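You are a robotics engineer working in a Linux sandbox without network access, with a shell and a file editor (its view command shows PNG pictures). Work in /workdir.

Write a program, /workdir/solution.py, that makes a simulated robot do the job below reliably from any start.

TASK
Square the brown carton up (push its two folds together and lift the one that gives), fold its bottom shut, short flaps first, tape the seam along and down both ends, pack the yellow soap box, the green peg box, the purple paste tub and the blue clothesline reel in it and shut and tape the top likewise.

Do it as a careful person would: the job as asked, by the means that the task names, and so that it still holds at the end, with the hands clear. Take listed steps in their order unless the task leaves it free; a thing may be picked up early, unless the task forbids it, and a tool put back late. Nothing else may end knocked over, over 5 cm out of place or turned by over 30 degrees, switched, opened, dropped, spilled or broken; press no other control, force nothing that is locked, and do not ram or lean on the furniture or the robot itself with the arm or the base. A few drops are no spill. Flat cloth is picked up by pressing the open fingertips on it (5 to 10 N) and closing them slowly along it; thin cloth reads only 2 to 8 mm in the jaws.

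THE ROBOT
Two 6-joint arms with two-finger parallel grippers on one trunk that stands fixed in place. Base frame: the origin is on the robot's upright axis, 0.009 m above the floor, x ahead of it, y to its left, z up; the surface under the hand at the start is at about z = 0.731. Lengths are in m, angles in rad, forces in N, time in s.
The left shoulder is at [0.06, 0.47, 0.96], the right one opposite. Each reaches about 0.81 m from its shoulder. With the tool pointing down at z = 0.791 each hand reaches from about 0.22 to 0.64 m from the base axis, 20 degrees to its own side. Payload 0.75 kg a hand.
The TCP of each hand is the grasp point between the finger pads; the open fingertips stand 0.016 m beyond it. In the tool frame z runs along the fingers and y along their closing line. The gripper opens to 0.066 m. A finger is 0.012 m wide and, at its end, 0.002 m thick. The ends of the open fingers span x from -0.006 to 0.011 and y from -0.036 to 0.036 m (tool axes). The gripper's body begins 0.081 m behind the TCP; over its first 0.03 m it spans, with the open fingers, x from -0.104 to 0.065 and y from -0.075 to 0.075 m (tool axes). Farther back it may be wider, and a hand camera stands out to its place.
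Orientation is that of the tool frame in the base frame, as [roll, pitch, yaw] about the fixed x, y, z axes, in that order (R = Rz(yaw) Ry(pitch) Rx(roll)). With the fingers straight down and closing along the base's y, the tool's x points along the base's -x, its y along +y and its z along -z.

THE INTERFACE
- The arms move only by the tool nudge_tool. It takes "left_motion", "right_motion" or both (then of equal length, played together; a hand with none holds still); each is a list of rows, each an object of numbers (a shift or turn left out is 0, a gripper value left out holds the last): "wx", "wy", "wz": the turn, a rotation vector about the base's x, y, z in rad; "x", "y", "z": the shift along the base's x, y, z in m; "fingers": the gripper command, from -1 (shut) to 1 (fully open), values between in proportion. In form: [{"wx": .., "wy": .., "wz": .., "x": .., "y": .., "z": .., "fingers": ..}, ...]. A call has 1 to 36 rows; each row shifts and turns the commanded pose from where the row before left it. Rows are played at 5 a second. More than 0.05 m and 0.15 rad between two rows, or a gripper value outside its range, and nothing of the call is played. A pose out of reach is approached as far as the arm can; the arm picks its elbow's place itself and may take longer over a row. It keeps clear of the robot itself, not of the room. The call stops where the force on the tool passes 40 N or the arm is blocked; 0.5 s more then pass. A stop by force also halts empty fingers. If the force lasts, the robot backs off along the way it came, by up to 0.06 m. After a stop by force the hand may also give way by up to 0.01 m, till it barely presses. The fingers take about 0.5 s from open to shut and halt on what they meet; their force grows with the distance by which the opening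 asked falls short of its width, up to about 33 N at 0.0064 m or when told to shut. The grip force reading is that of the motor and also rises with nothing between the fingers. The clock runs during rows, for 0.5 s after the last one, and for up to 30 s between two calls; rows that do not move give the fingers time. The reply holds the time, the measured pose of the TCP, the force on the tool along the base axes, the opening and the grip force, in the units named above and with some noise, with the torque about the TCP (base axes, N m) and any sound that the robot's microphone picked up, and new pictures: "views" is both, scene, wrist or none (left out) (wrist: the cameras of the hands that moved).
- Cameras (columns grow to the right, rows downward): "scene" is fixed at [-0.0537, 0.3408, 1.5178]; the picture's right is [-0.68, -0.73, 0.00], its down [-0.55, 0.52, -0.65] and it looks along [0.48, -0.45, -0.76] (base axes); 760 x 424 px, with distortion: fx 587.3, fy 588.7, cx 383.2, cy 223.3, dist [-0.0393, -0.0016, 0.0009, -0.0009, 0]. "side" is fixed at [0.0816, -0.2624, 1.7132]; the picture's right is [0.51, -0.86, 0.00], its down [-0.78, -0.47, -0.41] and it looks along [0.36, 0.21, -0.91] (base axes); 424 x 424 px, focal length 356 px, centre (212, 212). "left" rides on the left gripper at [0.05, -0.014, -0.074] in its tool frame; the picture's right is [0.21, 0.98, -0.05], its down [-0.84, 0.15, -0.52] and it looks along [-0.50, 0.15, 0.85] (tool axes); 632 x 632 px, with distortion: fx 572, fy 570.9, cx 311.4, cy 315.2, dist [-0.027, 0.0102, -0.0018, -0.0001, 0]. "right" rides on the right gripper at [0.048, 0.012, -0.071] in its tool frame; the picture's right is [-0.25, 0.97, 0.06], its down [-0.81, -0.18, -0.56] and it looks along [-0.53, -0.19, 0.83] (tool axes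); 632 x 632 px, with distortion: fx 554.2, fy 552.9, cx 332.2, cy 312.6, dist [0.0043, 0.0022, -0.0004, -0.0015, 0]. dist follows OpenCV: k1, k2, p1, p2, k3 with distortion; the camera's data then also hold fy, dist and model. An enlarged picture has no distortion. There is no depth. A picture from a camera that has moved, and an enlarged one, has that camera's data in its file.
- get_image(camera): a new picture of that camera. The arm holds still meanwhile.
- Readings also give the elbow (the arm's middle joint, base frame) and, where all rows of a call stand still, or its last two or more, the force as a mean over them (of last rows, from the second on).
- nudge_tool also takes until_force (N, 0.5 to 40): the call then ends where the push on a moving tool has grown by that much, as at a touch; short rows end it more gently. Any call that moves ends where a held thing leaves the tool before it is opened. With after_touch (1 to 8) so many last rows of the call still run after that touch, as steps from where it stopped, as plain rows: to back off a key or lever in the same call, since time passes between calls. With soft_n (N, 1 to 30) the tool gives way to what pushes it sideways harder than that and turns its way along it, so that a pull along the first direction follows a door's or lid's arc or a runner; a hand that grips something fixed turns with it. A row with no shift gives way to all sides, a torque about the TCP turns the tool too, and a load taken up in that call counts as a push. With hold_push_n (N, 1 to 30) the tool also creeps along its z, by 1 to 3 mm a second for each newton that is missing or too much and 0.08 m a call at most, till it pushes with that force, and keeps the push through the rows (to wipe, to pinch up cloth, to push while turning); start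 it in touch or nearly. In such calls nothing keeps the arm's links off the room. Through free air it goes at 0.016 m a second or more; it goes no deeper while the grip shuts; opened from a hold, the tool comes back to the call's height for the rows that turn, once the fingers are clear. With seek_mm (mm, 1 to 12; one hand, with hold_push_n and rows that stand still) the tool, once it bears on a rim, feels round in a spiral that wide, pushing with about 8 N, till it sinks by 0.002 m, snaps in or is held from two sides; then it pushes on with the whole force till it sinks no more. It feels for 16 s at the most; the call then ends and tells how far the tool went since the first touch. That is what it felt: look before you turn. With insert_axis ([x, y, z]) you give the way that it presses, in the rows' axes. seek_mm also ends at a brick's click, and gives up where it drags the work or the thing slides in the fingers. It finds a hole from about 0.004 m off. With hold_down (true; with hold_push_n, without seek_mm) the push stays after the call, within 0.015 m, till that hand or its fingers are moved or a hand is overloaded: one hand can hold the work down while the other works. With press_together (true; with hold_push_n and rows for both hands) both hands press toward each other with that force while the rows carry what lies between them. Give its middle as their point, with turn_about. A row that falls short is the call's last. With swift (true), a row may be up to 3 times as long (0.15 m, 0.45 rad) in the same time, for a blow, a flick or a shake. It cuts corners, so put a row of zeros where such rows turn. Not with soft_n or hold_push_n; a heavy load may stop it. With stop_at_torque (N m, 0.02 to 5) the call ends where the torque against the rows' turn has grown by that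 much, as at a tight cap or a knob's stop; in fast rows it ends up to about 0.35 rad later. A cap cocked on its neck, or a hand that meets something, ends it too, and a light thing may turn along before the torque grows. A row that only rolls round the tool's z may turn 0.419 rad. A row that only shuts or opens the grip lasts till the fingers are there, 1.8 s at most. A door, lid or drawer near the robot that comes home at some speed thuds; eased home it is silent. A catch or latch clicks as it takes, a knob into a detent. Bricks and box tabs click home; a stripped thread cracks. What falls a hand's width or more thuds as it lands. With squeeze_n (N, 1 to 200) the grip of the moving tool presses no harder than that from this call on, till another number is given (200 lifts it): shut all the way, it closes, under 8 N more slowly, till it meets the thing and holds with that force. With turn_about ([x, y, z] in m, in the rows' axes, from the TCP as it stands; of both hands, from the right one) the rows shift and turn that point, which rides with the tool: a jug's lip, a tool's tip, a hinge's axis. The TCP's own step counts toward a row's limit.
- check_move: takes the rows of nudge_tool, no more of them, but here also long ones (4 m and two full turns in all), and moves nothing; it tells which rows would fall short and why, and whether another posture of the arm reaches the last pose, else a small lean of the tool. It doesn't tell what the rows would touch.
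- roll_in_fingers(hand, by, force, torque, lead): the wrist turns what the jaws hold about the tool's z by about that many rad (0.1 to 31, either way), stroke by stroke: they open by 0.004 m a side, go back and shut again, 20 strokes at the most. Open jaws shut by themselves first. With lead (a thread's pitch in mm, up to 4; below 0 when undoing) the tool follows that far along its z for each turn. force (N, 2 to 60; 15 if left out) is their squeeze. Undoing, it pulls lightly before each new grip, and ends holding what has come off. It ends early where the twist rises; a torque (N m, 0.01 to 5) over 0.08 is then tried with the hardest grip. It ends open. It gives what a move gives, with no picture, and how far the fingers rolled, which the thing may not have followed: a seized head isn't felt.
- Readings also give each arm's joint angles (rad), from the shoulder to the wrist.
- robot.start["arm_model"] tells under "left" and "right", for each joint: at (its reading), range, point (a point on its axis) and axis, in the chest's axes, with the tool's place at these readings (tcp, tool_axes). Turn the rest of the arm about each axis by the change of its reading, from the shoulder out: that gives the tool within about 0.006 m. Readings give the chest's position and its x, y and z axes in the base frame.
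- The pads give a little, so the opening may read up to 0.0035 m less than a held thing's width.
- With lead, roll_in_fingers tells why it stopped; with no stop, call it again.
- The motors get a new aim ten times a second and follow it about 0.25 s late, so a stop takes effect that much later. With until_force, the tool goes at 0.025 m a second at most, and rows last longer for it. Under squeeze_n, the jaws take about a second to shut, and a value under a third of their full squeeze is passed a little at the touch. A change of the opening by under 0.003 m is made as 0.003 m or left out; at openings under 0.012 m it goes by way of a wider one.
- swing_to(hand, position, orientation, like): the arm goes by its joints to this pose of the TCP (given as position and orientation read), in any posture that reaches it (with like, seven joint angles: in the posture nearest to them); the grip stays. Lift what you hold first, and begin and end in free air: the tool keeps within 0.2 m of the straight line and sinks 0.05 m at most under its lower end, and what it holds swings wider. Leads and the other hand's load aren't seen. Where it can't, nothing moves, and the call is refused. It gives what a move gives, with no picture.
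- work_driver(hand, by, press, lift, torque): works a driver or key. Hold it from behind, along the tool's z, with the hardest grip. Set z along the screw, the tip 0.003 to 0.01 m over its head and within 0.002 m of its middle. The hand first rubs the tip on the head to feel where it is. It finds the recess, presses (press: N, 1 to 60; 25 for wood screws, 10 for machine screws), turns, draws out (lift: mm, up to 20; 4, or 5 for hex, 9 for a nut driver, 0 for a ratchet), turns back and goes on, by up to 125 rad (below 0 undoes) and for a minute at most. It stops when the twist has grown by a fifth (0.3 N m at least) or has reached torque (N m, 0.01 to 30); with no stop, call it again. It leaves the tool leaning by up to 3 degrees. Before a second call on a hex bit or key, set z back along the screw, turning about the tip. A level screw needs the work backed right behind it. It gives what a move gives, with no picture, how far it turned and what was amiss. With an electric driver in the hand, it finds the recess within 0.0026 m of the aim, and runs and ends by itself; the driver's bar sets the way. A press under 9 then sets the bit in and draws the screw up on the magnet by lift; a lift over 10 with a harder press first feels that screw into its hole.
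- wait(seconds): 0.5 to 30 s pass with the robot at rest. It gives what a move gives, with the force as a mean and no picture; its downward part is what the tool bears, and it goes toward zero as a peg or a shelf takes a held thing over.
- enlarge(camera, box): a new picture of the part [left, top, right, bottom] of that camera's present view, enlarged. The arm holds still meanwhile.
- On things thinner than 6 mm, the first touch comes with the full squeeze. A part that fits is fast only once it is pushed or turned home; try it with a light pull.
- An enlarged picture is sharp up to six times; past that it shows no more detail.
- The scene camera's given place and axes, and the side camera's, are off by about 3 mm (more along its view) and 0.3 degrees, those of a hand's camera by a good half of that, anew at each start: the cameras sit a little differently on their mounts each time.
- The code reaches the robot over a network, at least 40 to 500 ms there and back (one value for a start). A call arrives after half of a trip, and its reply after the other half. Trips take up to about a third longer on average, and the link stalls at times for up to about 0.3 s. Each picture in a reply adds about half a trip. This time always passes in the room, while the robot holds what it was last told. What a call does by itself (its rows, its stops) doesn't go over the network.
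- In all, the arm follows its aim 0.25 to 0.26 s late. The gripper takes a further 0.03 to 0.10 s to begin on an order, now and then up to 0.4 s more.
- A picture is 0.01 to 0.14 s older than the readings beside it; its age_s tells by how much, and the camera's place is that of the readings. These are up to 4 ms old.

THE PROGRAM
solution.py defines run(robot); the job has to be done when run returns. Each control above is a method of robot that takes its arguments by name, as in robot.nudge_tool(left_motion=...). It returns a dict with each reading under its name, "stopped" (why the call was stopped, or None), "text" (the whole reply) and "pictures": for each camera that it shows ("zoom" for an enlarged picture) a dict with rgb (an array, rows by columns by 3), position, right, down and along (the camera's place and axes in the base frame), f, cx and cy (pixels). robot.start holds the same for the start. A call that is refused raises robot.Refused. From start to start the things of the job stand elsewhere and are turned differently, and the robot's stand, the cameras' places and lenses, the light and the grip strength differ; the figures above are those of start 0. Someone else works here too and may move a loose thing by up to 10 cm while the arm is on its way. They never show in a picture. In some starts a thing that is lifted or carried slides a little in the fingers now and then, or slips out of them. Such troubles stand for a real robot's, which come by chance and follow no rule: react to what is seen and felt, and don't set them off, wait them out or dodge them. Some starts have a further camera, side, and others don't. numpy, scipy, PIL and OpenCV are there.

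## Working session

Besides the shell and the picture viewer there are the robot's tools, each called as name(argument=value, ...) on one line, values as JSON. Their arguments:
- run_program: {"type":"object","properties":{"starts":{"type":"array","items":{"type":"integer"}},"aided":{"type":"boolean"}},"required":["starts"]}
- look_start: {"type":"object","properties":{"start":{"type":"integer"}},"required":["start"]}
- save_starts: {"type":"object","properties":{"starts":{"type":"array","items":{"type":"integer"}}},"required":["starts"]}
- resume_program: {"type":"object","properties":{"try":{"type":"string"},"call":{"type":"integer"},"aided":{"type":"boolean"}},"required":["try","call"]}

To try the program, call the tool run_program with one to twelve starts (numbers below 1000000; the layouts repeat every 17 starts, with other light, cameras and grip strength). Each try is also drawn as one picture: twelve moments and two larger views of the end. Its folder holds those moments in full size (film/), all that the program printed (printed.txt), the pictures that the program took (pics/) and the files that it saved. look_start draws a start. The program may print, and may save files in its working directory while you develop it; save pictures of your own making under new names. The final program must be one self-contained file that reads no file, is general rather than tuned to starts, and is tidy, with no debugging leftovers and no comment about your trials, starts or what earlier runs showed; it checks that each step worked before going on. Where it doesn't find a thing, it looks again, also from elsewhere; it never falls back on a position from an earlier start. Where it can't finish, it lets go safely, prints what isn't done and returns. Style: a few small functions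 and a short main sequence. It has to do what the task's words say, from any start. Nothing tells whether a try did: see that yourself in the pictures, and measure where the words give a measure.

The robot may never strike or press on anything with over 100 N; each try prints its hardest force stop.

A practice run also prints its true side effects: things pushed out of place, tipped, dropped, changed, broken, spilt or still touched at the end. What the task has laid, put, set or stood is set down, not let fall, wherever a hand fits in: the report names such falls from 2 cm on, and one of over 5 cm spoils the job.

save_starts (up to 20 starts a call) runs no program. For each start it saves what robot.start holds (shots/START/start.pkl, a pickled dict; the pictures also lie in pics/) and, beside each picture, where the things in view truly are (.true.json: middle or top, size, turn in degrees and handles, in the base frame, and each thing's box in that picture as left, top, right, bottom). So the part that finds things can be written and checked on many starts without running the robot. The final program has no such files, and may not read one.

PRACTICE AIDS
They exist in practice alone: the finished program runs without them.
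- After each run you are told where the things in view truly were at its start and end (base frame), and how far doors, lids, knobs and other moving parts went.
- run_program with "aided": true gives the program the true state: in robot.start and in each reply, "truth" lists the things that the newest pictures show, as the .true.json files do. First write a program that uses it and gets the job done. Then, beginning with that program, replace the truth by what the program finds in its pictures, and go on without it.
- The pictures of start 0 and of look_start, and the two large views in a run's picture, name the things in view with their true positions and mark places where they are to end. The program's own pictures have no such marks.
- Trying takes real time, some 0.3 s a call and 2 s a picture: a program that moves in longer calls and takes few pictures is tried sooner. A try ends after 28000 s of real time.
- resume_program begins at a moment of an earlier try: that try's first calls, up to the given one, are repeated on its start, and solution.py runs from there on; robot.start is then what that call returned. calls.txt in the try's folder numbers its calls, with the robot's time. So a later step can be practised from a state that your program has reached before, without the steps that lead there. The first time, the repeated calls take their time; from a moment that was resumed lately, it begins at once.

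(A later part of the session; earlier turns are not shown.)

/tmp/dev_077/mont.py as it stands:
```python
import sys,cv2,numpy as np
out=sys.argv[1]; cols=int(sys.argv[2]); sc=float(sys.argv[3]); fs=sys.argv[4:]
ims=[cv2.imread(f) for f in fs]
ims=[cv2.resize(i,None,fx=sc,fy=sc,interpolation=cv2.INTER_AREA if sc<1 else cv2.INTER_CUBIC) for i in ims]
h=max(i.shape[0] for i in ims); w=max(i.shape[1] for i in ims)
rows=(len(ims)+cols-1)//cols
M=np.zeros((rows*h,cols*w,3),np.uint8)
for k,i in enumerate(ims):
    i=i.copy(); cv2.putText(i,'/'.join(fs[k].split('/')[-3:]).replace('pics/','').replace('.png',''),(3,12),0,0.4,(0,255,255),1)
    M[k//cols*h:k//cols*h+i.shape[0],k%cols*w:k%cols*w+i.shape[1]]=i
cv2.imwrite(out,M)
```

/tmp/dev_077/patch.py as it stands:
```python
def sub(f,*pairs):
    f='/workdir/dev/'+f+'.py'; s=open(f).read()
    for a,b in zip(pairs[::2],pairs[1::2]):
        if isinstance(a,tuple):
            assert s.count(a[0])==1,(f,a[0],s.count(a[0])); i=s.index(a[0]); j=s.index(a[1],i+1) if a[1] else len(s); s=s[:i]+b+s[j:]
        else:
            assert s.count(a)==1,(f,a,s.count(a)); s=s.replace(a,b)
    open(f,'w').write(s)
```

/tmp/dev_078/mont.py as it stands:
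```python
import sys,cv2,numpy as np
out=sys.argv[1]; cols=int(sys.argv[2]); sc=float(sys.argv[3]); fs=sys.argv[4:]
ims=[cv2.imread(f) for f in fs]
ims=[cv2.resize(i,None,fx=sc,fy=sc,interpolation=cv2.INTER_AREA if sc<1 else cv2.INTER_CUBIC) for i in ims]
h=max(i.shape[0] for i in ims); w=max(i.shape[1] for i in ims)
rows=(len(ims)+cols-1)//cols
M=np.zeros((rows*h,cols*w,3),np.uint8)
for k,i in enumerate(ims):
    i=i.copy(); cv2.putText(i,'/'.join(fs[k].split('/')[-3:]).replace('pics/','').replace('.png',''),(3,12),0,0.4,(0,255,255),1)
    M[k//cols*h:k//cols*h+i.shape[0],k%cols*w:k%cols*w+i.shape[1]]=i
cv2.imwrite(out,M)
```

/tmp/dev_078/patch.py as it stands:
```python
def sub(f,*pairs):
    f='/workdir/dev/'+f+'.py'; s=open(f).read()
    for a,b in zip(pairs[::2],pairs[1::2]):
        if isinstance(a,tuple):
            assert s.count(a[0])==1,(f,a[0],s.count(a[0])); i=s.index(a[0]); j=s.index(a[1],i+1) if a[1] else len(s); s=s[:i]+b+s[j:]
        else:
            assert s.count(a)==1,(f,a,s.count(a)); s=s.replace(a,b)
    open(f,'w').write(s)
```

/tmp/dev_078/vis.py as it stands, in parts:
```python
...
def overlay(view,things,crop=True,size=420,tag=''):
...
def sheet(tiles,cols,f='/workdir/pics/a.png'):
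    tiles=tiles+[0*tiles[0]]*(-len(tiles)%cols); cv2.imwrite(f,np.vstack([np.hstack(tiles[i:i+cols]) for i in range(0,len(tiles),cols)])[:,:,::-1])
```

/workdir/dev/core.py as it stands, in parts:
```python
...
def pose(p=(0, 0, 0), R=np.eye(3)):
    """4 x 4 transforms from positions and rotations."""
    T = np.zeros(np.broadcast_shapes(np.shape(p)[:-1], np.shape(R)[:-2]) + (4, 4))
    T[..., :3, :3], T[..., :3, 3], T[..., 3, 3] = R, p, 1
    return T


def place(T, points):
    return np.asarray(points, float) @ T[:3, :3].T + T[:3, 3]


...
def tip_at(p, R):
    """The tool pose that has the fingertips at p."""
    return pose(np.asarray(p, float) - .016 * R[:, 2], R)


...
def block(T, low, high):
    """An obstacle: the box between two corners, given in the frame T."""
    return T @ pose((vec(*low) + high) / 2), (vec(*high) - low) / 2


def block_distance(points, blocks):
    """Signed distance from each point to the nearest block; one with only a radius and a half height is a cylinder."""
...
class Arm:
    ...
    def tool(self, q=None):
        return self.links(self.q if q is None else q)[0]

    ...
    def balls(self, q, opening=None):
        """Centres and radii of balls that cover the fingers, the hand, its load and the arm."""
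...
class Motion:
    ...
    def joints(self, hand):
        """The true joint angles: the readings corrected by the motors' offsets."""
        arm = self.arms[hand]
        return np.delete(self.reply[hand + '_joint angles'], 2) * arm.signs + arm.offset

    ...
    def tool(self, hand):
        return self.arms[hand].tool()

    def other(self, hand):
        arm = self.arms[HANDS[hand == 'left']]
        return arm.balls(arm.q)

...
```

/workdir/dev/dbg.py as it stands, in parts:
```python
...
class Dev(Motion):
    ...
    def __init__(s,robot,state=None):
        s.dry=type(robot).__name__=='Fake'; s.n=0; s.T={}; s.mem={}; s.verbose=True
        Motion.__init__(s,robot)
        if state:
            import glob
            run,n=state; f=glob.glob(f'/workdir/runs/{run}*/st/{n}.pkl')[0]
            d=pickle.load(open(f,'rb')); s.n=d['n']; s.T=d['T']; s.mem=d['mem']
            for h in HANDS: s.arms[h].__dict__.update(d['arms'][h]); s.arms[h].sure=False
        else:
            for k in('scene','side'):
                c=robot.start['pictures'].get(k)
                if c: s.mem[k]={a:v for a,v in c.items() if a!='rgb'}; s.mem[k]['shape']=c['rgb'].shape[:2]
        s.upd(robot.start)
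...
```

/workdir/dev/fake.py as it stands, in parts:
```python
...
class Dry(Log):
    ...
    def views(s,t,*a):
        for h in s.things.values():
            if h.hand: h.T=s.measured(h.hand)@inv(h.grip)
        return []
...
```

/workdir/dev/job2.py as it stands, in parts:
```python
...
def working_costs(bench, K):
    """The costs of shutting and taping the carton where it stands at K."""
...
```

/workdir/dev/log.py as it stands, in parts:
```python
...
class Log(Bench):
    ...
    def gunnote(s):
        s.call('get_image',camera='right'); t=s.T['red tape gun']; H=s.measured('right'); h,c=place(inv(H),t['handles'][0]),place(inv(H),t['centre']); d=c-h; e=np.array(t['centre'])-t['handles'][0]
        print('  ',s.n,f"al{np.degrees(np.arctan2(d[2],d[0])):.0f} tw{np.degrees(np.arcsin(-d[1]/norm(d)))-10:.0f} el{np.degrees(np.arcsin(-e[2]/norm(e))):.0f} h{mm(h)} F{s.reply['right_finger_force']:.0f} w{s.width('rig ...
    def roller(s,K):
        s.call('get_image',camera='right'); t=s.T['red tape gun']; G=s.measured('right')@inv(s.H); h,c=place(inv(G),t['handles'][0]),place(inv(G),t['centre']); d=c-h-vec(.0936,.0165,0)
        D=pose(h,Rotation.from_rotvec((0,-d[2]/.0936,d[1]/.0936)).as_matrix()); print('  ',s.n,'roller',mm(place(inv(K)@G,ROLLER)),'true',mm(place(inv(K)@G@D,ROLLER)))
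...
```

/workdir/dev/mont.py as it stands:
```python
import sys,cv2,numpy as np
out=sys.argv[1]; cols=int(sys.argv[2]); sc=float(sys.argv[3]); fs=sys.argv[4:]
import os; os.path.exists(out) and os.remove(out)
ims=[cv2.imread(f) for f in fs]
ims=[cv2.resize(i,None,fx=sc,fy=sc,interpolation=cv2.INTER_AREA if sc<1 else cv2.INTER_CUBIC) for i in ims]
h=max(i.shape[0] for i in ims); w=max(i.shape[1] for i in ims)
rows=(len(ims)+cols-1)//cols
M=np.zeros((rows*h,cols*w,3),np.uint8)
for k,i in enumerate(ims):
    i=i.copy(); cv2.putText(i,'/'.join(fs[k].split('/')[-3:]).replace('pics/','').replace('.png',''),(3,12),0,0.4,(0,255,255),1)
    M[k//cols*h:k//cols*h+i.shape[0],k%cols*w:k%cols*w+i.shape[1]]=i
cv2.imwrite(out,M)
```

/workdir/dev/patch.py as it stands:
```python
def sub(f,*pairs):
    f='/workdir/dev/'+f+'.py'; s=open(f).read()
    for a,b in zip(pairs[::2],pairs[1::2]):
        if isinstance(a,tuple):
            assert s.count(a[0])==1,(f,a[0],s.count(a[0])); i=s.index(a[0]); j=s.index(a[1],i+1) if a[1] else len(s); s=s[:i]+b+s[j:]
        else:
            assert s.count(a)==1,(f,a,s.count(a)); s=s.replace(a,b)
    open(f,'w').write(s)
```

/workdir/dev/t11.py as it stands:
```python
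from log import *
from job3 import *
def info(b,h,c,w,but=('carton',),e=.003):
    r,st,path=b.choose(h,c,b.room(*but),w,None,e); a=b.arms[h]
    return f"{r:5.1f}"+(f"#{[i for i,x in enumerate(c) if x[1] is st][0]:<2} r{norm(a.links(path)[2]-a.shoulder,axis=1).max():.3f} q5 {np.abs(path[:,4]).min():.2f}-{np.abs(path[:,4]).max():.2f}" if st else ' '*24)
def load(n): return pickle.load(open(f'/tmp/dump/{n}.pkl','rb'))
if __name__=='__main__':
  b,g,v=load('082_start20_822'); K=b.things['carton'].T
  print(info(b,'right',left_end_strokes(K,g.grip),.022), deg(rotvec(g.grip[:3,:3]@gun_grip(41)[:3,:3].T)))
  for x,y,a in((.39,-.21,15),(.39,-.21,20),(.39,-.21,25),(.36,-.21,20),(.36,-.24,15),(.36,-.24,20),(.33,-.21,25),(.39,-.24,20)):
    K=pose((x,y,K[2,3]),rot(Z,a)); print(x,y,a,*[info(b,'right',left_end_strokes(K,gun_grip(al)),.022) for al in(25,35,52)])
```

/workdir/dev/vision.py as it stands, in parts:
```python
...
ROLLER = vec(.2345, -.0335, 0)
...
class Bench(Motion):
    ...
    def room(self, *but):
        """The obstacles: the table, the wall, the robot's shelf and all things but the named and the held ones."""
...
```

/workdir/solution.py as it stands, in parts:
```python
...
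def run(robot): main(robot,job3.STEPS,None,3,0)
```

```bash
cd /workdir/runs/088_start24; ls pics | wc -l; ls pics | sed -n 1,6p; sed -n '785,835p' calls.txt | cut -c1-70 | grep -n -i "image\|enlarge" | head -30; sed -n 1,262p ../../dev/vision.py
```

```text
816
000_left.json
000_left.png
000_right.json
000_right.png
000_scene.json
000_scene.png
1:785 1740.7 s enlarge
2:786 1741.4 s enlarge
3:787 1742.1 s get_image
8:792 1752.5 s get_image
10:794 1754.8 s enlarge
11:795 1755.5 s enlarge
12:796 1756.2 s get_image
19:803 1770.1 s get_image
26:810 1783.1 s get_image
27:811 1783.8 s enlarge
28:812 1784.5 s enlarge
29:813 1785.1 s get_image
30:814 1786.1 s enlarge
31:815 1786.8 s enlarge
32:816 1787.5 s get_image
41:825 1808.9 s get_image
50:834 1823.2 s get_image
from core import *

# ---------------------------------------------------------------- seeing

COLOURS = dict(grey=(0, 0), table=(-.25, -.15), brown=(.22, -.36), orange=(.5, -.8), red=(1., .05),
               yellow=(.17, -1.), green=(-.65, -.38), blue=(-.4, .5), purple=(.33, .55))
SHELF_EDGE = vec(.178, 0, .835)
FACETS = 20
CHROMAS = np.float32(list(COLOURS.values()))


def twist(values):
    """A small change of pose: a shift and a rotation vector."""
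    return pose(values[:3], Rotation.from_rotvec(values[3:6]).as_matrix())


def colour_distances(chroma):
    return np.stack([np.hypot(chroma[..., 0] - red, chroma[..., 1] - blue) for red, blue in CHROMAS])


def sample(image, uv):
    """The image's values at the pixel positions uv; 0 outside it."""
    return ndimage.map_coordinates(image, [uv[..., 1], uv[..., 0]], order=1)


def covers(balls, eye, rays):
    """Which rays from the eye pass through one of the balls, or close by."""
    centres, radii = balls[0][0] - eye, balls[1]
    far = norm(centres, axis=1)
    sines = (radii + np.minimum(.08 * far, .03)) / far
    return (unit(rays) @ unit(centres[sines < .9]).T > np.sqrt(1 - sines[sines < .9] ** 2)).any(-1)


def screened(eye, points, blocks):
    """Which points lie behind one of the blocks, as seen from the eye."""
    hit = np.zeros(points.shape[:-1], bool)
    for T, half in blocks:
        half = np.r_[half[:3 - len(half)], half]
        start, way = (eye - T[:3, 3]) @ T[:3, :3], (points - eye) @ T[:3, :3] + 1e-9
        enter, leave = np.sort([(-half - start) / way, (half - start) / way], 0)
        hit |= enter.max(-1, initial=0) < leave.min(-1, initial=.99)
    return hit


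class View:
    """A picture, freed of distortion and colour cast, as the logarithms of red and of blue over green."""

    def __init__(self, camera, picture):
        self.camera = camera
        self.T = pose(picture['position'], np.transpose([picture[axis] for axis in ('right', 'down', 'along')]))
        self.focal, self.centre = vec(picture['f'], picture.get('fy', picture['f'])), vec(picture['cx'], picture['cy']) - .5
        lens = np.vstack([np.c_[np.diag(self.focal), self.centre], Z])
        self.rgb = cv2.undistort(np.asarray(picture['rgb']), lens, vec(*picture.get('dist', [0] * 5)))
        light = np.log(cv2.GaussianBlur(self.rgb.astype(np.float32), (0, 0), 1) + 4)
        self.chroma = light[..., ::2] - light[..., 1:2]
        for _ in range(4):
            some = self.chroma[::6, ::6]
            nearest = colour_distances(some).argmin(0)
            casts = [np.median(some[nearest == i], 0) - CHROMAS[i] for i in range(3) if np.mean(nearest == i) > .02]
            self.chroma -= np.mean(casts or [0], 0).astype(np.float32)
        self.hidden, self.blocks = np.zeros(light.shape[:2], bool), {}

    def project(self, points, T=None):
        T = self.T if T is None else T
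        local = (points - T[:3, 3]) @ T[:3, :3]
        return local[..., :2] / np.maximum(local[..., 2:], .005) * self.focal + self.centre

    def hide(self, arms):
        """Marks where the arms' balls and the robot's shelf lie in the picture."""
        rows, columns = np.mgrid[4:self.hidden.shape[0]:8, 4:self.hidden.shape[1]:8]
        rays = np.dstack([(np.dstack([columns, rows]) - self.centre) / self.focal, np.ones(rows.shape)]) @ self.T[:3, :3].T
        x, _, z = self.T[:3, 3] - SHELF_EDGE - .008
        covered = [rays @ (-z, 0, x) > 0] + [covers(balls, self.T[:3, 3], rays) for balls in arms]
        self.hidden = cv2.resize(np.uint8(np.any(covered[int(x > 0):], 0)), self.hidden.shape[::-1]) > 0

    def hulls(self, solids):
        """The area that the convex solids cover, and the corners that bound each, counted through all solids."""
        mask, hulls, first = np.zeros(self.hidden.shape, np.uint8), [], 0
        for solid in solids:
            depth = (solid - self.T[:3, 3]) @ self.T[:3, 2] - .015
            cuts = [(a * db - b * da) / (db - da) for (a, da), (b, db) in
                    product(zip(solid[depth > 0], depth[depth > 0]), zip(solid[depth <= 0], depth[depth <= 0]))]
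            if depth.max() > 0:
                uv = self.project(np.vstack([solid[depth > 0], *cuts])).astype(np.float32)
                hull = cv2.convexHull(uv, returnPoints=False)[:, 0]
                cv2.fillConvexPoly(mask, np.int32(uv[hull] * 8), 1, shift=3)
                hulls += [] if cuts else [first + hull]
            first += len(solid)
        return mask, hulls

    def evidence(self, colours, rivals=()):
        """For each pixel: 1 if it has one of the colours, -1 if not, 0 on the robot and on rivals of like colour."""
        distances = colour_distances(self.chroma)
        wanted = np.isin(list(COLOURS), colours.split())
        evidence = np.clip((distances[~wanted].min(0) - distances[wanted].min(0)) / .1, -1, 1)
        evidence[self.hidden & (distances.argmin(0) == 0)] = 0
        evidence[(cv2.dilate(self.hulls(rivals)[0], np.ones((7, 7))) > 0) & (evidence > 0)] = 0
        return evidence


class Outline:
    """Points along the outline of convex solids in a view, with their outward normals."""

    def __init__(self, view, solids, screens=(), spacing=7):
        mask, hulls = view.hulls(solids)
        corners = view.project(np.concatenate(solids))
        ends = np.concatenate([np.c_[hull, np.roll(hull, -1)] for hull in hulls] + [np.zeros((0, 2), int)])
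        along = corners[ends[:, 1]] - corners[ends[:, 0]]
        lengths = np.r_[0, np.cumsum(norm(along, axis=1))]
        at = np.interp(np.arange(1, lengths[-1], spacing), lengths, np.arange(len(lengths)))
        self.ends, self.share = ends[at.astype(int)], at[:, None] % 1
        normals = unit(along[at.astype(int)] @ [[0, -1], [1, 0]])
        uv = view.project(self.points(solids))
        keep = sample(1. - mask, uv + 3 * normals) * sample(1. - mask, uv + 7 * normals) > .9
        keep &= ~screened(view.T[:3, 3], self.points(solids), screens)
        self.ends, self.share, self.uv, self.normals = self.ends[keep], self.share[keep], uv[keep], normals[keep]
        self.scale = view.focal[0] / ((self.points(solids) - view.T[:3, 3]) @ view.T[:3, 2])
        self.slack = np.hypot(.001 * self.scale, .003 * view.focal[0])

    def points(self, solids):
        corners = np.concatenate(solids)
        return corners[self.ends[:, 0]] * (1 - self.share) + corners[self.ends[:, 1]] * self.share

    def match(self, evidence, reach):
        """Finds, up to `reach` metres across the outline, where the evidence drops."""
        pixels = np.clip(reach * self.scale, 2 * self.slack + 1, 90)[:, None]
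        steps = np.arange(-int(pixels.max(initial=0)) - 5, int(pixels.max(initial=0)) + 6)
        across = sample(evidence, self.uv[:, None] + steps[:, None] * self.normals[:, None])
        smooth = ndimage.uniform_filter1d(across, 3)
        drop = np.minimum(smooth[:, 2:-8], -smooth[:, 8:-2]) - .2 * np.abs(across[:, 5:-5])
        drop = np.where(np.abs(steps[5:-5]) <= pixels, drop - .3 * np.abs(steps[5:-5]) / pixels, -1)
        best = np.arange(len(drop)), drop.argmax(1) + 5
        self.found = drop.max(1) > .25
        self.shift = steps[best[1]] + 2.5 * ndimage.uniform_filter1d(across, 5)[best]
        middle = len(steps) // 2
        self.wrong = ~self.found & ((smooth[:, middle - 4] < -.5) | (smooth[:, middle + 4] > .5))

    def misses(self, uv):
        return (((uv - self.uv) * self.normals).sum(1) - self.shift)[self.found]


class Thing:
    """A thing's pose, the numbers of its form, and its shape: for each set of colours, convex solids."""

    def __init__(self, name, shape, T, form=(), rivals=()):
        self.name, self.shape, self.T, self.form, self.rivals = name, shape, T, vec(*form), rivals
        self.hand = self.grip = self.home = None

    def layers(self, change=None):
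        T, form = (self.T, self.form) if change is None else self.changed(change)
        return {colours: [place(T, solid) for solid in solids] for colours, solids in self.shape(*form).items()}

    def changed(self, change):
        """The pose and form after a change, whose axes are those of the hand that holds the thing, else the base's."""
        frame = self.T @ self.grip if self.hand else pose(self.T[:3, 3])
        return frame @ twist(change) @ inv(frame) @ self.T, self.form + change[6:6 + len(self.form)]

    def solids(self):
        return sum(self.layers().values(), [])

    def corners(self):
        return np.concatenate(self.solids())

    def blocks(self, whole=True):
        """One block round the whole thing, or one round each of its solids."""
        solids = list(self.shape(*self.form).values())[-1]
        for solid in [np.vstack(solids)] if whole else solids:
            T, half = block(self.T, solid.min(0), solid.max(0))
            yield T, half[1:] if len(solid) == 2 * FACETS else half

    def outline(self, view, solids):
        """The outline of solids of this thing, as far as neither other things nor its own parts hide it."""
        screens = [screen for name, blocks in view.blocks.items() if name != self.name for screen in blocks]
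        return Outline(view, solids, screens + [(self.T @ T, half) for T, half in SCREENS.get(self.name, ())])

    def clues(self, views):
        rivals = [solid for rival in self.rivals for solid in rival.solids()]
        clues = [(view, colours, view.evidence(colours, rivals)) for view in views for colours in self.layers()]
        for view, _, evidence in clues if self.name in GOODS else ():
            lettering = int(.005 * view.focal[0] / norm(self.T[:3, 3] - view.T[:3, 3])) * 2 + 1
            evidence[:] = cv2.morphologyEx(evidence, cv2.MORPH_CLOSE, np.ones((lettering, lettering)))
        return clues

    def search(self, views, radius, turns, margin=.012):
        """Shifts and turns the thing on the table to where its outline best parts its colours from the others."""
        steps = np.arange(-radius, radius + 1e-6, margin)
        shifts = np.array([(x, y, 0) for x in steps for y in steps])
        clues, options = self.clues(views), []
        for turn in np.radians(turns):
            layers, score = self.layers(np.r_[0, 0, 0, 0, 0, turn, 0 * self.form]), -.1 * norm(shifts, axis=1)
            for view, colours, evidence in clues:
                line = Outline(view, layers[colours], spacing=4)
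                few = slice(None, None, len(line.uv) // 50 + 1)
                points = shifts[:, None] + line.points(layers[colours])[few]
                out = margin * line.normals[few] @ view.T[:3, :2].T
                inner, outer = (sample(evidence, view.project(points + s * out)) for s in (-1, 1))
                score = score + (2 * inner - outer).sum(1) / max(len(out), 25)
            options.append((score.max(), *shifts[score.argmax()], 0, 0, turn))
        self.T = self.changed(np.r_[max(options)[1:], 0 * self.form])[0]

    def fit(self, views, spread, reach=.02, cameras=None):
        """Fits the outline to the views; gives the share of it that is confirmed.

        `spread` tells how uncertain the shift, the turn and each number of the form are. Any further entries belong to
        the function `cameras`, which puts the views where such numbers say.
        """
        own = 6 + len(self.form)
        spread = np.r_[spread, np.zeros(max(0, own - len(spread)))]
        scales, clues = np.diag(spread)[spread > 0], self.clues(views)
        x = np.zeros(len(scales))

        def arrange(x):
            if cameras:
                cameras((x @ scales)[own:])
            return self.layers(x @ scales)

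        def residuals(x):
            layers = arrange(x)
            return np.concatenate([line.misses(view.project(line.points(layers[colours])))
                                   for line, (view, colours, _) in zip(lines, clues)])

        for span in np.r_[np.geomspace(reach, .004, 6), .003, .003]:
            layers = arrange(x)
            lines = [self.outline(view, layers[colours]) for view, colours, _ in clues]
            for line, clue in zip(lines, clues):
                line.slack[:] = 1 if cameras and not self.hand else line.slack
                line.match(clue[2], span)
            misses, step = residuals(x), 0 * x
            slopes = np.transpose([(residuals(x + d) - misses) / 1e-4 for d in 1e-4 * np.eye(len(x))])
            slack, scale = np.hstack([(line.slack[line.found], line.scale[line.found]) for line in lines])
            for tolerance in np.outer((3, 2, 1, 1, 1), np.maximum(span * scale / 4, slack)):
                weighted = slopes.T / (4 * slack * (1 + ((misses + slopes @ step) / tolerance) ** 2)) ** 2
                step = -np.linalg.solve(weighted @ slopes + np.eye(len(x)), weighted @ misses + x)
            x = x + step
        arrange(x)
        self.T, self.form = self.changed(x @ scales)
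        found, wrong = (sum(getattr(line, kind).sum() for line in lines) for kind in ('found', 'wrong'))
        return found / (found + wrong + 5)


# ---------------------------------------------------------------- the things' shapes

def cuboid(low, high):
    return np.array(list(product(*zip(low, high))), float)


def cylinder(x, y, radius, low, high):
    angles = np.arange(FACETS) * 2 * np.pi / FACETS
    return np.array([(x + radius * np.cos(a), y + radius * np.sin(a), z) for a in angles for z in (low, high)])


def carton_shape(shear, *flaps):
    """The origin is amid the upper opening, y runs along the seam. The flaps' angles go far, left, near, right."""
    solids = []
    for i, angle in enumerate(flaps[:4]):
        short = i % 2
        middle = rot(Z, 90 * i + shear * (1 - short)) @ vec((.085, .12)[short], 0, -.0505)
        wall = pose(middle, rot(Z, 90 * i + shear * short)) @ pose(.002 * X)
        half, high = ((.12, .0505), (.085, .0465))[short]
        solids.append(place(wall, cuboid((-.002, -half - .001, -high), (.002, half + .001, high))))
        flap = cuboid((-.002, .003 - half, 0), (.002, half - .003, .086))
        solids.append(place(wall @ pose(high * Z, rot(Y, -angle)), flap))
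```

```bash
cd /workdir/dev; cat > pic.py <<'E'
"""pic.py out cols scale RUN:call ... : montage of the pictures taken at calls"""
import sys,glob,subprocess
def path(run,n):
    d=glob.glob(f'/workdir/runs/{run}')[0]; c=[int(l.split()[0]) for l in open(d+'/calls.txt') if 'get_image' in l or 'enlarge' in l]
    f=sorted([p for p in glob.glob(d+'/pics/*.png') if not p.split('/')[-1].startswith('000_')],key=lambda p:int(p.split('/')[-1].split('_')[0]))
    return f[c.index(int(n))]
if __name__=='__main__':
    subprocess.run(['python3','/workdir/dev/mont.py',*sys.argv[1:4],*[path(a.split(':')[0],n) for a in sys.argv[4:] for n in a.split(':')[1].split(',')]])
E
python3 pic.py /tmp/m.jpg 4 .55 088_start24:792,810,825,834 088_start20:870,882,907,916
```

```text
(no output)
```

View /tmp/m.jpg

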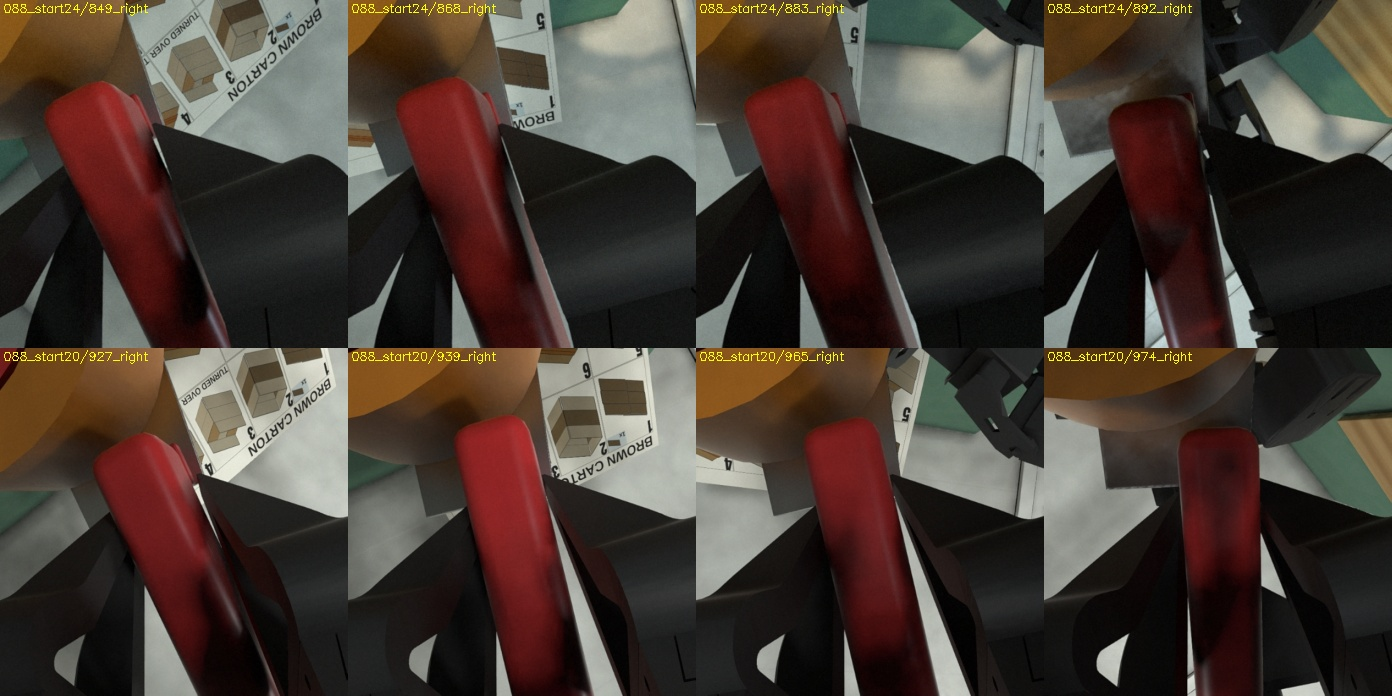

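```bash
cd /workdir/dev; grep "==" ../runs/088_start24/log.txt | tail -3; cat vis.py | head -30; cat > p.py <<'E'
from patch import sub
sub('log', "        if VERB>1 and 'gun' in s.things", """        if VERB==3:
            if s.things['gun'].hand and s.arms['right'].push.any() and hasattr(s,'H') and place(inv(s.things['carton'].T)@s.tool('right')@inv(s.H),ROLLER)[1]>.11:
                s.roller(s.things['carton'].T); s.gunnote(); a=s.arms['right']; print('gaps',gap(a.balls(s.joints('right')),[],s.other('right')),gap(a.balls(s.joints('right')),s.room('carton')))
                sheet([overlay(v,[s.things['gun']],size=380,tag=f'{s.n} {v.camera}') for v in s.views(s.things['gun'])],3,f'g{s.n}.jpg')
        elif VERB>1 and 'gun' in s.things""")
E
python3 p.py; ./stub None 1 3
```

```text
== 638 done: packing the clothesline reel
== 763 done: folding the top shut
== 1105 done: taping the top
from vision import *
def overlay(view,things,crop=True,size=420,tag=''):
    im=view.rgb.copy(); pts=[]
    for t in things:
        for (v,colours,ev) in t.clues([view]):
            l=t.outline(view,t.layers()[colours]); l.match(ev,.003)
            pts+=[(u,(0,255,255) if f else (255,0,0) if w else (255,255,0)) for u,f,w in zip(l.uv,l.found,l.wrong)]
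    H,W=im.shape[:2]; c,w=vec(W,H)/2,max(W,H)
    if crop and len(pts)>3: U=np.array([p[0] for p in pts]); c=(U.min(0)+U.max(0))/2; w=min(w,np.ptp(U,axis=0).max()*1.25+10)
    s=size/w; im=cv2.warpAffine(im,np.float32([[s,0,size/2-s*c[0]],[0,s,size/2-s*c[1]]]),(size,size))
    for u,col in pts: cv2.circle(im,tuple(np.int32(((u-c)*s+size/2)*8)),6,col,-1,cv2.LINE_AA,3)
    cv2.putText(im,tag,(2,14),0,.5,(255,255,255)); return im
def sheet(tiles,cols,f='/workdir/pics/a.png'):
    tiles=tiles+[0*tiles[0]]*(-len(tiles)%cols); cv2.imwrite(f,np.vstack([np.hstack(tiles[i:i+cols]) for i in range(0,len(tiles),cols)])[:,:,::-1])
```

resume_program(try="088_start24", call=763, aided=true)

```text
start 24: the program ran to its end; ended at 1916 s after 136 calls; force stops 0; side effects: none; picture: runs/089_start24/film.png
truly, at the start (base frame, m): brown carton middle [0.445, -0.163, 0.751], turned -79.0 degrees; yellow soap box middle [0.453, 0.132, 0.78], turned 91.0 degrees; brown carton inside top [0.401, -0.172, 0.838], turned -79.0 degrees; green peg box middle [0.56, 0.113, 0.782], turned -79.0 degrees; purple paste tub middle [0.648, 0.16, 0.782], turned 83.0 degrees; blue clothesline reel middle [0.649, 0.08, 0.781], turned 25.0 degrees; brown carton left bottom flap middle [0.35, -0.146, 0.758], turned to 0.0 degrees (shut 90.0, open 0.0); brown carton front bottom flap middle [0.353, -0.181, 0.751], turned to 0.0 degrees (shut 90.0, open 0.0); brown carton left wall middle [0.438, -0.129, 0.758], turned to 2.0 degrees (shut 90.0, open 0.0); brown carton left top flap middle [0.527, -0.112, 0.758], turned to 0.0 degrees (shut 90.0, open 0.0); brown carton front top flap middle [0.537, -0.146, 0.751], turned to 0.0 degrees (shut 90.0, open 0.0); brown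 carton back bottom flap middle [0.385, -0.348, 0.761], turned to 0.0 degrees (shut 90.0, open 0.0); brown carton back wall middle [0.477, -0.33, 0.761], turned to 178.0 degrees (shut 90.0, open 0.0); brown carton back top flap middle [0.569, -0.312, 0.761], turned to 0.0 degrees (shut 90.0, open 0.0); goods board middle [0.555, 0.128, 0.756], turned -91.0 degrees; carton leaflet middle [0.78, -0.24, 0.882], turned -88.0 degrees
truly, at the end (base frame, m): brown carton middle [0.485, -0.218, 0.802], turned -79.0 degrees; yellow soap box middle [0.34, -0.18, 0.774], turned 106.0 degrees; brown carton inside top [0.4, -0.235, 0.757], turned -79.0 degrees; green peg box middle [0.434, -0.165, 0.776], turned 102.0 degrees; purple paste tub middle [0.452, -0.241, 0.774], turned 121.0 degrees; blue clothesline reel middle [0.35, -0.263, 0.773], turned 160.0 degrees; brown carton right top flap middle [0.415, -0.316, 0.847], turned to 91.7 degrees (shut 90.0, open 0.0); brown carton right wall middle [0.425, -0.358, 0.802], turned to 87.8 degrees (shut 90.0, open 0.0); red tape gun middle [0.515, -0.59, 0.778], turned 39.0 degrees; brown carton back top flap middle [0.359, -0.25, 0.852], turned to 90.1 degrees (shut 90.0, open 0.0); brown carton back wall middle [0.316, -0.258, 0.802], turned to 92.2 degrees (shut 90.0, open 0.0); brown carton front top flap middle [0.443, -0.227, 0.852], turned to 90.2 degrees (shut 90.0, open 0.0); brown carton left wall middle [0.377, -0.119, 0.802], turned to 87.8 degrees (shut 90.0, open 0.0); brown carton left top flap middle [0.387, -0.161, 0.849], turned to 89.9 degrees (shut 90.0, open 0.0); goods board middle [0.555, 0.128, 0.756], turned -91.0 degrees; brown carton back bottom flap middle [0.359, -0.25, 0.751], turned to 90.0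 degrees (shut 90.0, open 0.0)
truly, parts that move: brown carton left bottom flap turns from 90 (shut) to 0 (open) degrees: 0 at the start, 0 to 101.7 on the way, 89.7 at the end; brown carton front bottom flap turns from 90 (shut) to 0 (open) degrees: 0 at the start, -0.1 to 90.3 on the way, 90 at the end; brown carton left wall turns from 90 (shut) to 0 (open) degrees: 2 at the start, 2 to 134.6 on the way, 87.8 at the end; brown carton left top flap turns from 90 (shut) to 0 (open) degrees: 0 at the start, 0 to 94.3 on the way, 89.9 at the end; brown carton front top flap turns from 90 (shut) to 0 (open) degrees: 0 at the start, -0.7 to 90.3 on the way, 90.2 at the end; brown carton back bottom flap turns from 90 (shut) to 0 (open) degrees: 0 at the start, -10.2 to 90.3 on the way, 90 at the end; brown carton back wall turns from 90 (shut) to 0 (open) degrees: 178 at the start, 45.4 to 178 on the way, 92.2 at the end; brown carton back top flap turns from 90 (shut) to 0 (open) degrees: 0 at the start, -0.6 to 90.3 on the way, 90.1 at the end
!! 897 the tape has a gap ['tape_top:382', 'tape:282', 'check_tape:269']
FAILED 899 taping the top
```

```bash
cd /workdir/runs/089_start24; ../../dev/l 089 812 900 | cut -c1-120; ls g*.jpg
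```

```text
813 carton q0.99 (400 -242)11 err (-1 -5 -1) r(0 0 0) 2/2 86/90 90/90 90/90 95/92
816 held(46 1 -8)a32 w22 gun q0.57 (390 -190)-169 err (-1 -3 -3)(-2 -5 -2)
820 go left 11 of 81 1.0 (-46 60 50 99 -45 53)
r . r    825 roller (-6 128 8) true (-4 133 10)
826 al33 tw0 el59 h(-38 3 -32) F30 w21.9 (-2 -6 -5) lag (4 -3 3) s0.06
gaps [0.015] [0.045]
.    829 roller (-6 128 8) true (-4 133 10)
832 roller (-1 149 -1) true (-19 155 1)
833 al26 tw0 el22 h(-43 -2 -28) F30 w21.9 (-1 -14 -3) lag (1 -3 -1) s0.00
gaps [0.01] [0.045]
837 roller (-1 125 -6) true (-21 141 -14)
838 al25 tw-4 el24 h(-43 -6 -27) F30 w22.4 (0 17 -5) lag (1 2 4) s0.00
gaps [0.004] [0.04]
842 roller (1 122 -5) true (-22 140 -15)
843 al24 tw-5 el24 h(-44 -6 -25) F30 w22.8 (1 13 -6) lag (-2 5 3) s0.00
gaps [0.008] [0.04]
847 roller (2 118 -5) true (-27 142 -17)
848 al23 tw-6 el25 h(-45 -7 -26) F30 w23.0 (1 16 -6) lag (-4 8 3) s0.00
gaps [0.011] [0.04]
852 roller (1 115 -3) true (-29 143 -19)
853 al22 tw-8 el27 h(-46 -9 -24) F30 w23.4 (1 13 -7) lag (-4 12 1) s0.00
gaps [0.012] [0.042]
+4.5    857 roller (1 112 -13) true (-32 142 -30)
858 al21 tw-9 el28 h(-46 -9 -24) F30 w23.6 (0 6 -3) lag (-4 14 -8) s0.00
gaps [0.009] [0.032]
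+4.0    862 roller (0 112 -37) true (-32 142 -55)
863 al21 tw-9 el27 h(-46 -9 -24) F30 w23.6 (-2 0 -1) lag (-3 15 -5) s0.00
gaps [0.001] [0.008]
+3.5    866 roller (0 112 -37) true (-32 141 -55)
[867] snap    874 held(47 0 -9)a27 w22 gun q0.74 (370 -69)-170 err (-1 -2 0)(-4 -5 1)
875 go right 242 of 360 0.6 (5 32 81 -55 73 153)
877 held(46 0 -6)a32 w22 gun q0.86 (542 -576)66 err (-1 -5 -3)(2 -2 -1)
878 go right 242 of 360 0.6 (5 29 85 -54 68 156)
885 go right 0 of 58 0.0 (-23 -21 126 14 67 -99)
889 go left 14 of 54 0.9 (-45 2 91 -12 70 60)
893 carton q0.97 (400 -243)11 err (-1 -4 -1) r(0 0 -1) 3/2 90/90 90/90 87/90 94/92
tint 46 47 48 46 48 47 46 46 47 47 45 46 46 45 45 44 43 44 44 47 51 47 0 0 29
!! 897 the tape has a gap ['tape_top:382', 'tape:282', 'check_tape:269']
FAILED 899 taping the top
g828.jpg
g835.jpg
g840.jpg
g845.jpg
g850.jpg
g855.jpg
g860.jpg
g865.jpg
```

```bash
cd /workdir/runs/089_start24; python3 ../../dev/mont.py /tmp/m.jpg 1 1 g828.jpg g835.jpg g860.jpg
```

```text
(no output)
```

View /tmp/m.jpg

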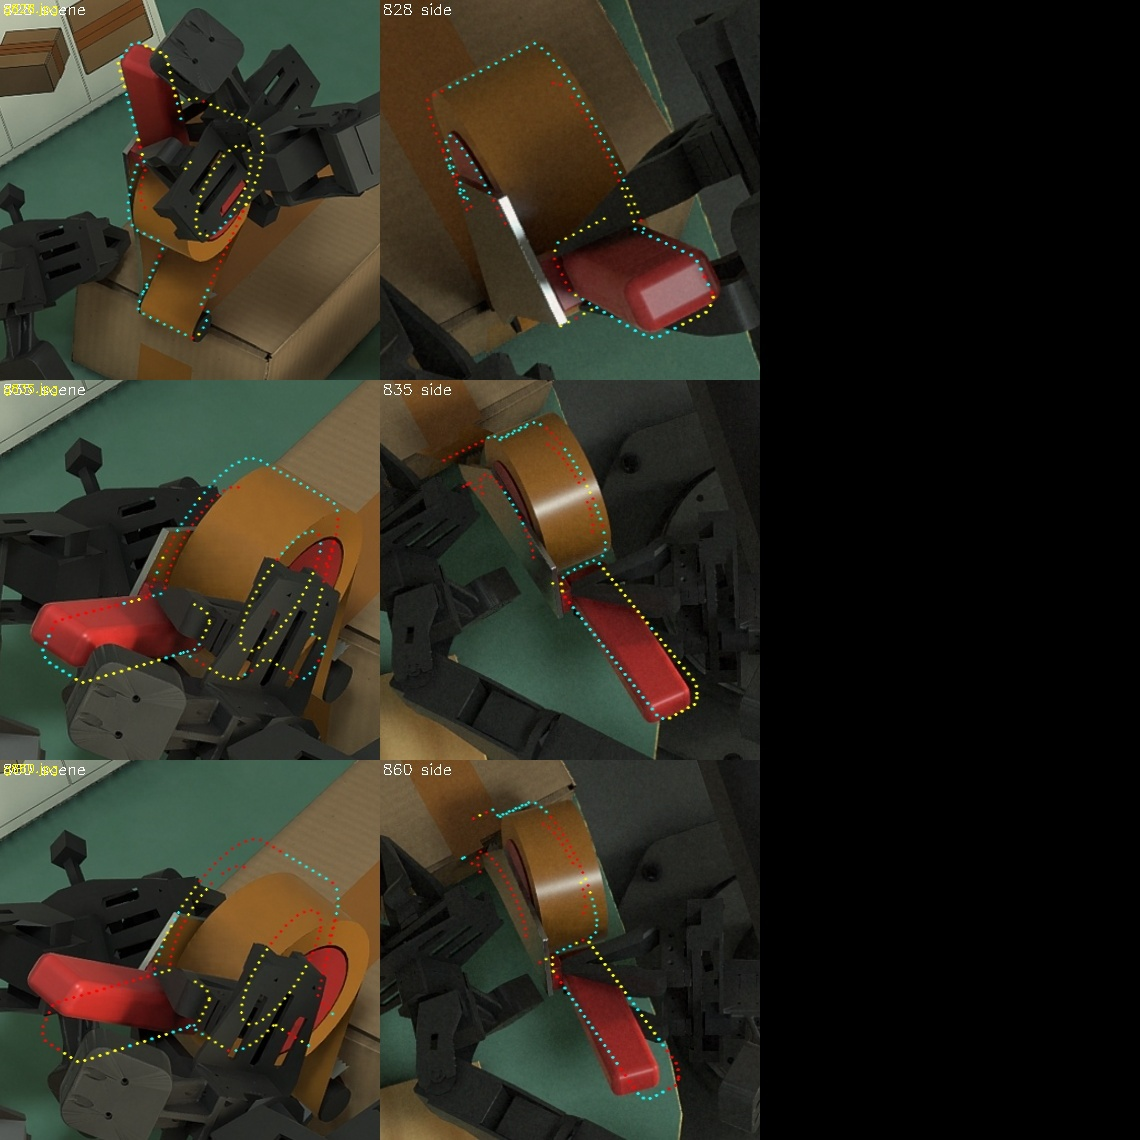

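```bash
cd /workdir/dev; cat > t21.py <<'E'
from t11 import *
b,g,v=load('088_start24_816'); K=b.things['carton'].T; a=b.arms['left']; out=[]
for turn,down,roll,w in product(range(0,-61,-5),(10,15,20,30,45,60),range(-180,180,15),(0,.066)):
    R=aim(turn-90,down,roll); T=K@tip_at(vec(.07,.1,.004)+w/2*R[:,1]*np.sign(R[2,1]+1e-3*R[0,1]),R)
    loc=np.vstack([(FINGER+[0,w/2,0,0])*[1,s,1,1] for s in(1,-1)]+[PALM,[[.052,-.013,-.078,.016]]])
    c=place(inv(K)@T,loc[:,:3]); cl=(c[:,0]-loc[:,3]).min()-.03
    own=(block_distance(c,[block(pose(),(-.087,-.122,-.1),(.087,.122,0))])-loc[:,3])[[2,3,4,5,8,9,10,11,*range(12,len(c))]].min()
    r=norm(place(T,-HAND*Z)-a.shoulder)
    if own>-.002 and (c[:,2]-loc[:,3]).min()>-.07: out.append((r,cl,turn,down,roll,w,own,(c[:,2]-loc[:,3]).min()))
best=-1
for o in sorted(out):
    if o[1]>best+.002: best=o[1]; print(np.round(o,3))
E
python3 t21.py
cat > t22.py <<'E'
from t11 import *
b,g,v=load('088_start24_816'); b.things={k:t for k,t in b.things.items() if k=='carton'}; b.walls=[]
for a in b.arms.values(): a.load=np.zeros((0,4))
for x,y in product((.33,.39,.45),(-.27,-.21,-.15)):
  for yw in np.array((-5,5,15))+round(55+180*y):
    K=pose((x,y,b.table+ON_BOTTOM),rot(Z,yw)); print(x,y,yw,np.round(list(working_costs(b,K)),1),norm(place(K,(.15,.29,.07))-b.arms['left'].shoulder).round(3))
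E
python3 t22.py
```

```text
[  0.513  -0.074   0.     10.    -15.      0.066   0.002  -0.033]
[  0.515  -0.068   0.     10.    -30.      0.066   0.002  -0.022]
[  0.517  -0.056   0.     10.    -45.      0.066   0.001  -0.027]
[  0.521  -0.044   0.     10.    -60.      0.066   0.001  -0.028]
[  0.525  -0.038   0.     10.    -75.      0.066   0.001  -0.027]
[  0.528  -0.033   0.     10.    -45.      0.      0.001  -0.049]
[  0.528  -0.03    0.     10.    -75.      0.      0.001  -0.059]
[  0.528  -0.028   0.     10.    -60.      0.      0.001  -0.056]
[   0.528   -0.023    0.      10.    -105.       0.       0.001   -0.059]
[   0.534   -0.014    0.      10.    -105.       0.066    0.001   -0.027]
[   0.537   -0.005    0.      10.    -120.       0.066    0.001   -0.028]
[   0.549    0.004   -5.      10.    -120.       0.066    0.001   -0.028]
[   0.562    0.014  -10.      10.    -120.       0.066    0.001   -0.028]
[   0.576    0.022  -15.      10.    -120.       0.066    0.001   -0.028]
[   0.591    0.027  -20.      10.    -120.       0.066    0.      -0.028]
[  0.605   0.03  -20.     10.      0.      0.066   0.003  -0.047]
[   0.608    0.033  -25.      10.    -120.       0.066   -0.001   -0.028]
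[   0.625    0.037  -30.      10.    -120.       0.066   -0.002   -0.028]
[   0.697    0.039  -55.      20.    -120.       0.       0.001   -0.036]
0.33 -0.27 1 [4.3 0.1 0.1 0.  4.4 0.1 0.1 4.4] 0.611
0.33 -0.27 11 [0.  0.1 0.1 1.1 0.7 0.1 0.1 0.1] 0.561
0.33 -0.27 21 [0.  0.1 0.1 2.  1.  1.1 0.1 0.1] 0.518
0.33 -0.21 12 [5.8 0.1 0.1 0.  0.5 0.1 0.1 0.1] 0.512
0.33 -0.21 22 [0.5 0.1 0.1 0.7 1.  1.1 0.1 0.1] 0.467
0.33 -0.21 32 [0.  0.1 0.1 1.5 0.8 3.  0.1 0.9] 0.432
0.33 -0.15 23 [6.3 0.1 0.1 0.  0.9 1.1 0.1 0.1] 0.418
0.33 -0.15 33 [0.8 0.1 0.1 0.1 0.8 3.4 0.1 0.1] 0.381
0.33 -0.15 43 [0.  0.1 0.1 0.2 0.1 7.6 0.1 2.5] 0.358
0.39 -0.27 1 [5.8 0.1 0.1 0.  inf 4.1 0.1 0.1] 0.654
0.39 -0.27 11 [0.4 0.1 0.1 0.6 inf 0.1 0.1 0.1] 0.601
0.39 -0.27 21 [0.  0.1 0.1 1.2 7.4 0.1 0.1 1.5] 0.555
0.39 -0.21 12 [6.1 0.1 0.1 0.  0.1 0.1 0.1 0.1] 0.555
0.39 -0.21 22 [0.6 0.1 0.1 0.1 0.8 0.1 0.1 0.1] 0.507
0.39 -0.21 32 [0.  0.1 0.1 0.1 1.  0.8 0.1 2.6] 0.468
0.39 -0.15 23 [6.  0.1 0.1 0.1 0.8 0.1 0.1 0.1] 0.463
0.39 -0.15 33 [0.4 0.1 0.1 0.1 1.  1.1 0.1 1.1] 0.421
0.39 -0.15 43 [0.  0.1 0.1 0.1 0.8 2.8 0.9 inf] 0.392
0.45 -0.27 1 [7.5 0.1 0.1 0.  inf inf 0.1 0.1] 0.698
0.45 -0.27 11 [1.5 0.1 0.1 0.1 inf 3.3 0.1 0.1] 0.645
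0.45 -0.27 21 [0.  0.1 0.1 0.1 inf 0.4 0.1 2.7] 0.596
0.45 -0.21 12 [7.2 0.1 0.1 0.1 3.6 0.1 0.1 0.1] 0.601
0.45 -0.21 22 [1.  0.1 0.1 0.1 1.3 0.1 0.1 1.1] 0.552
0.45 -0.21 32 [0.  0.1 0.1 0.1 1.1 0.1 0.9 inf] 0.509
0.45 -0.15 23 [6.2 0.1 0.1 0.1 0.8 0.1 0.1 1. ] 0.51
0.45 -0.15 33 [0.6 0.1 0.1 0.1 1.  0.1 0.9 inf] 0.465
0.45 -0.15 43 [0.  0.1 0.1 0.1 0.8 0.1 inf inf] 0.431
```

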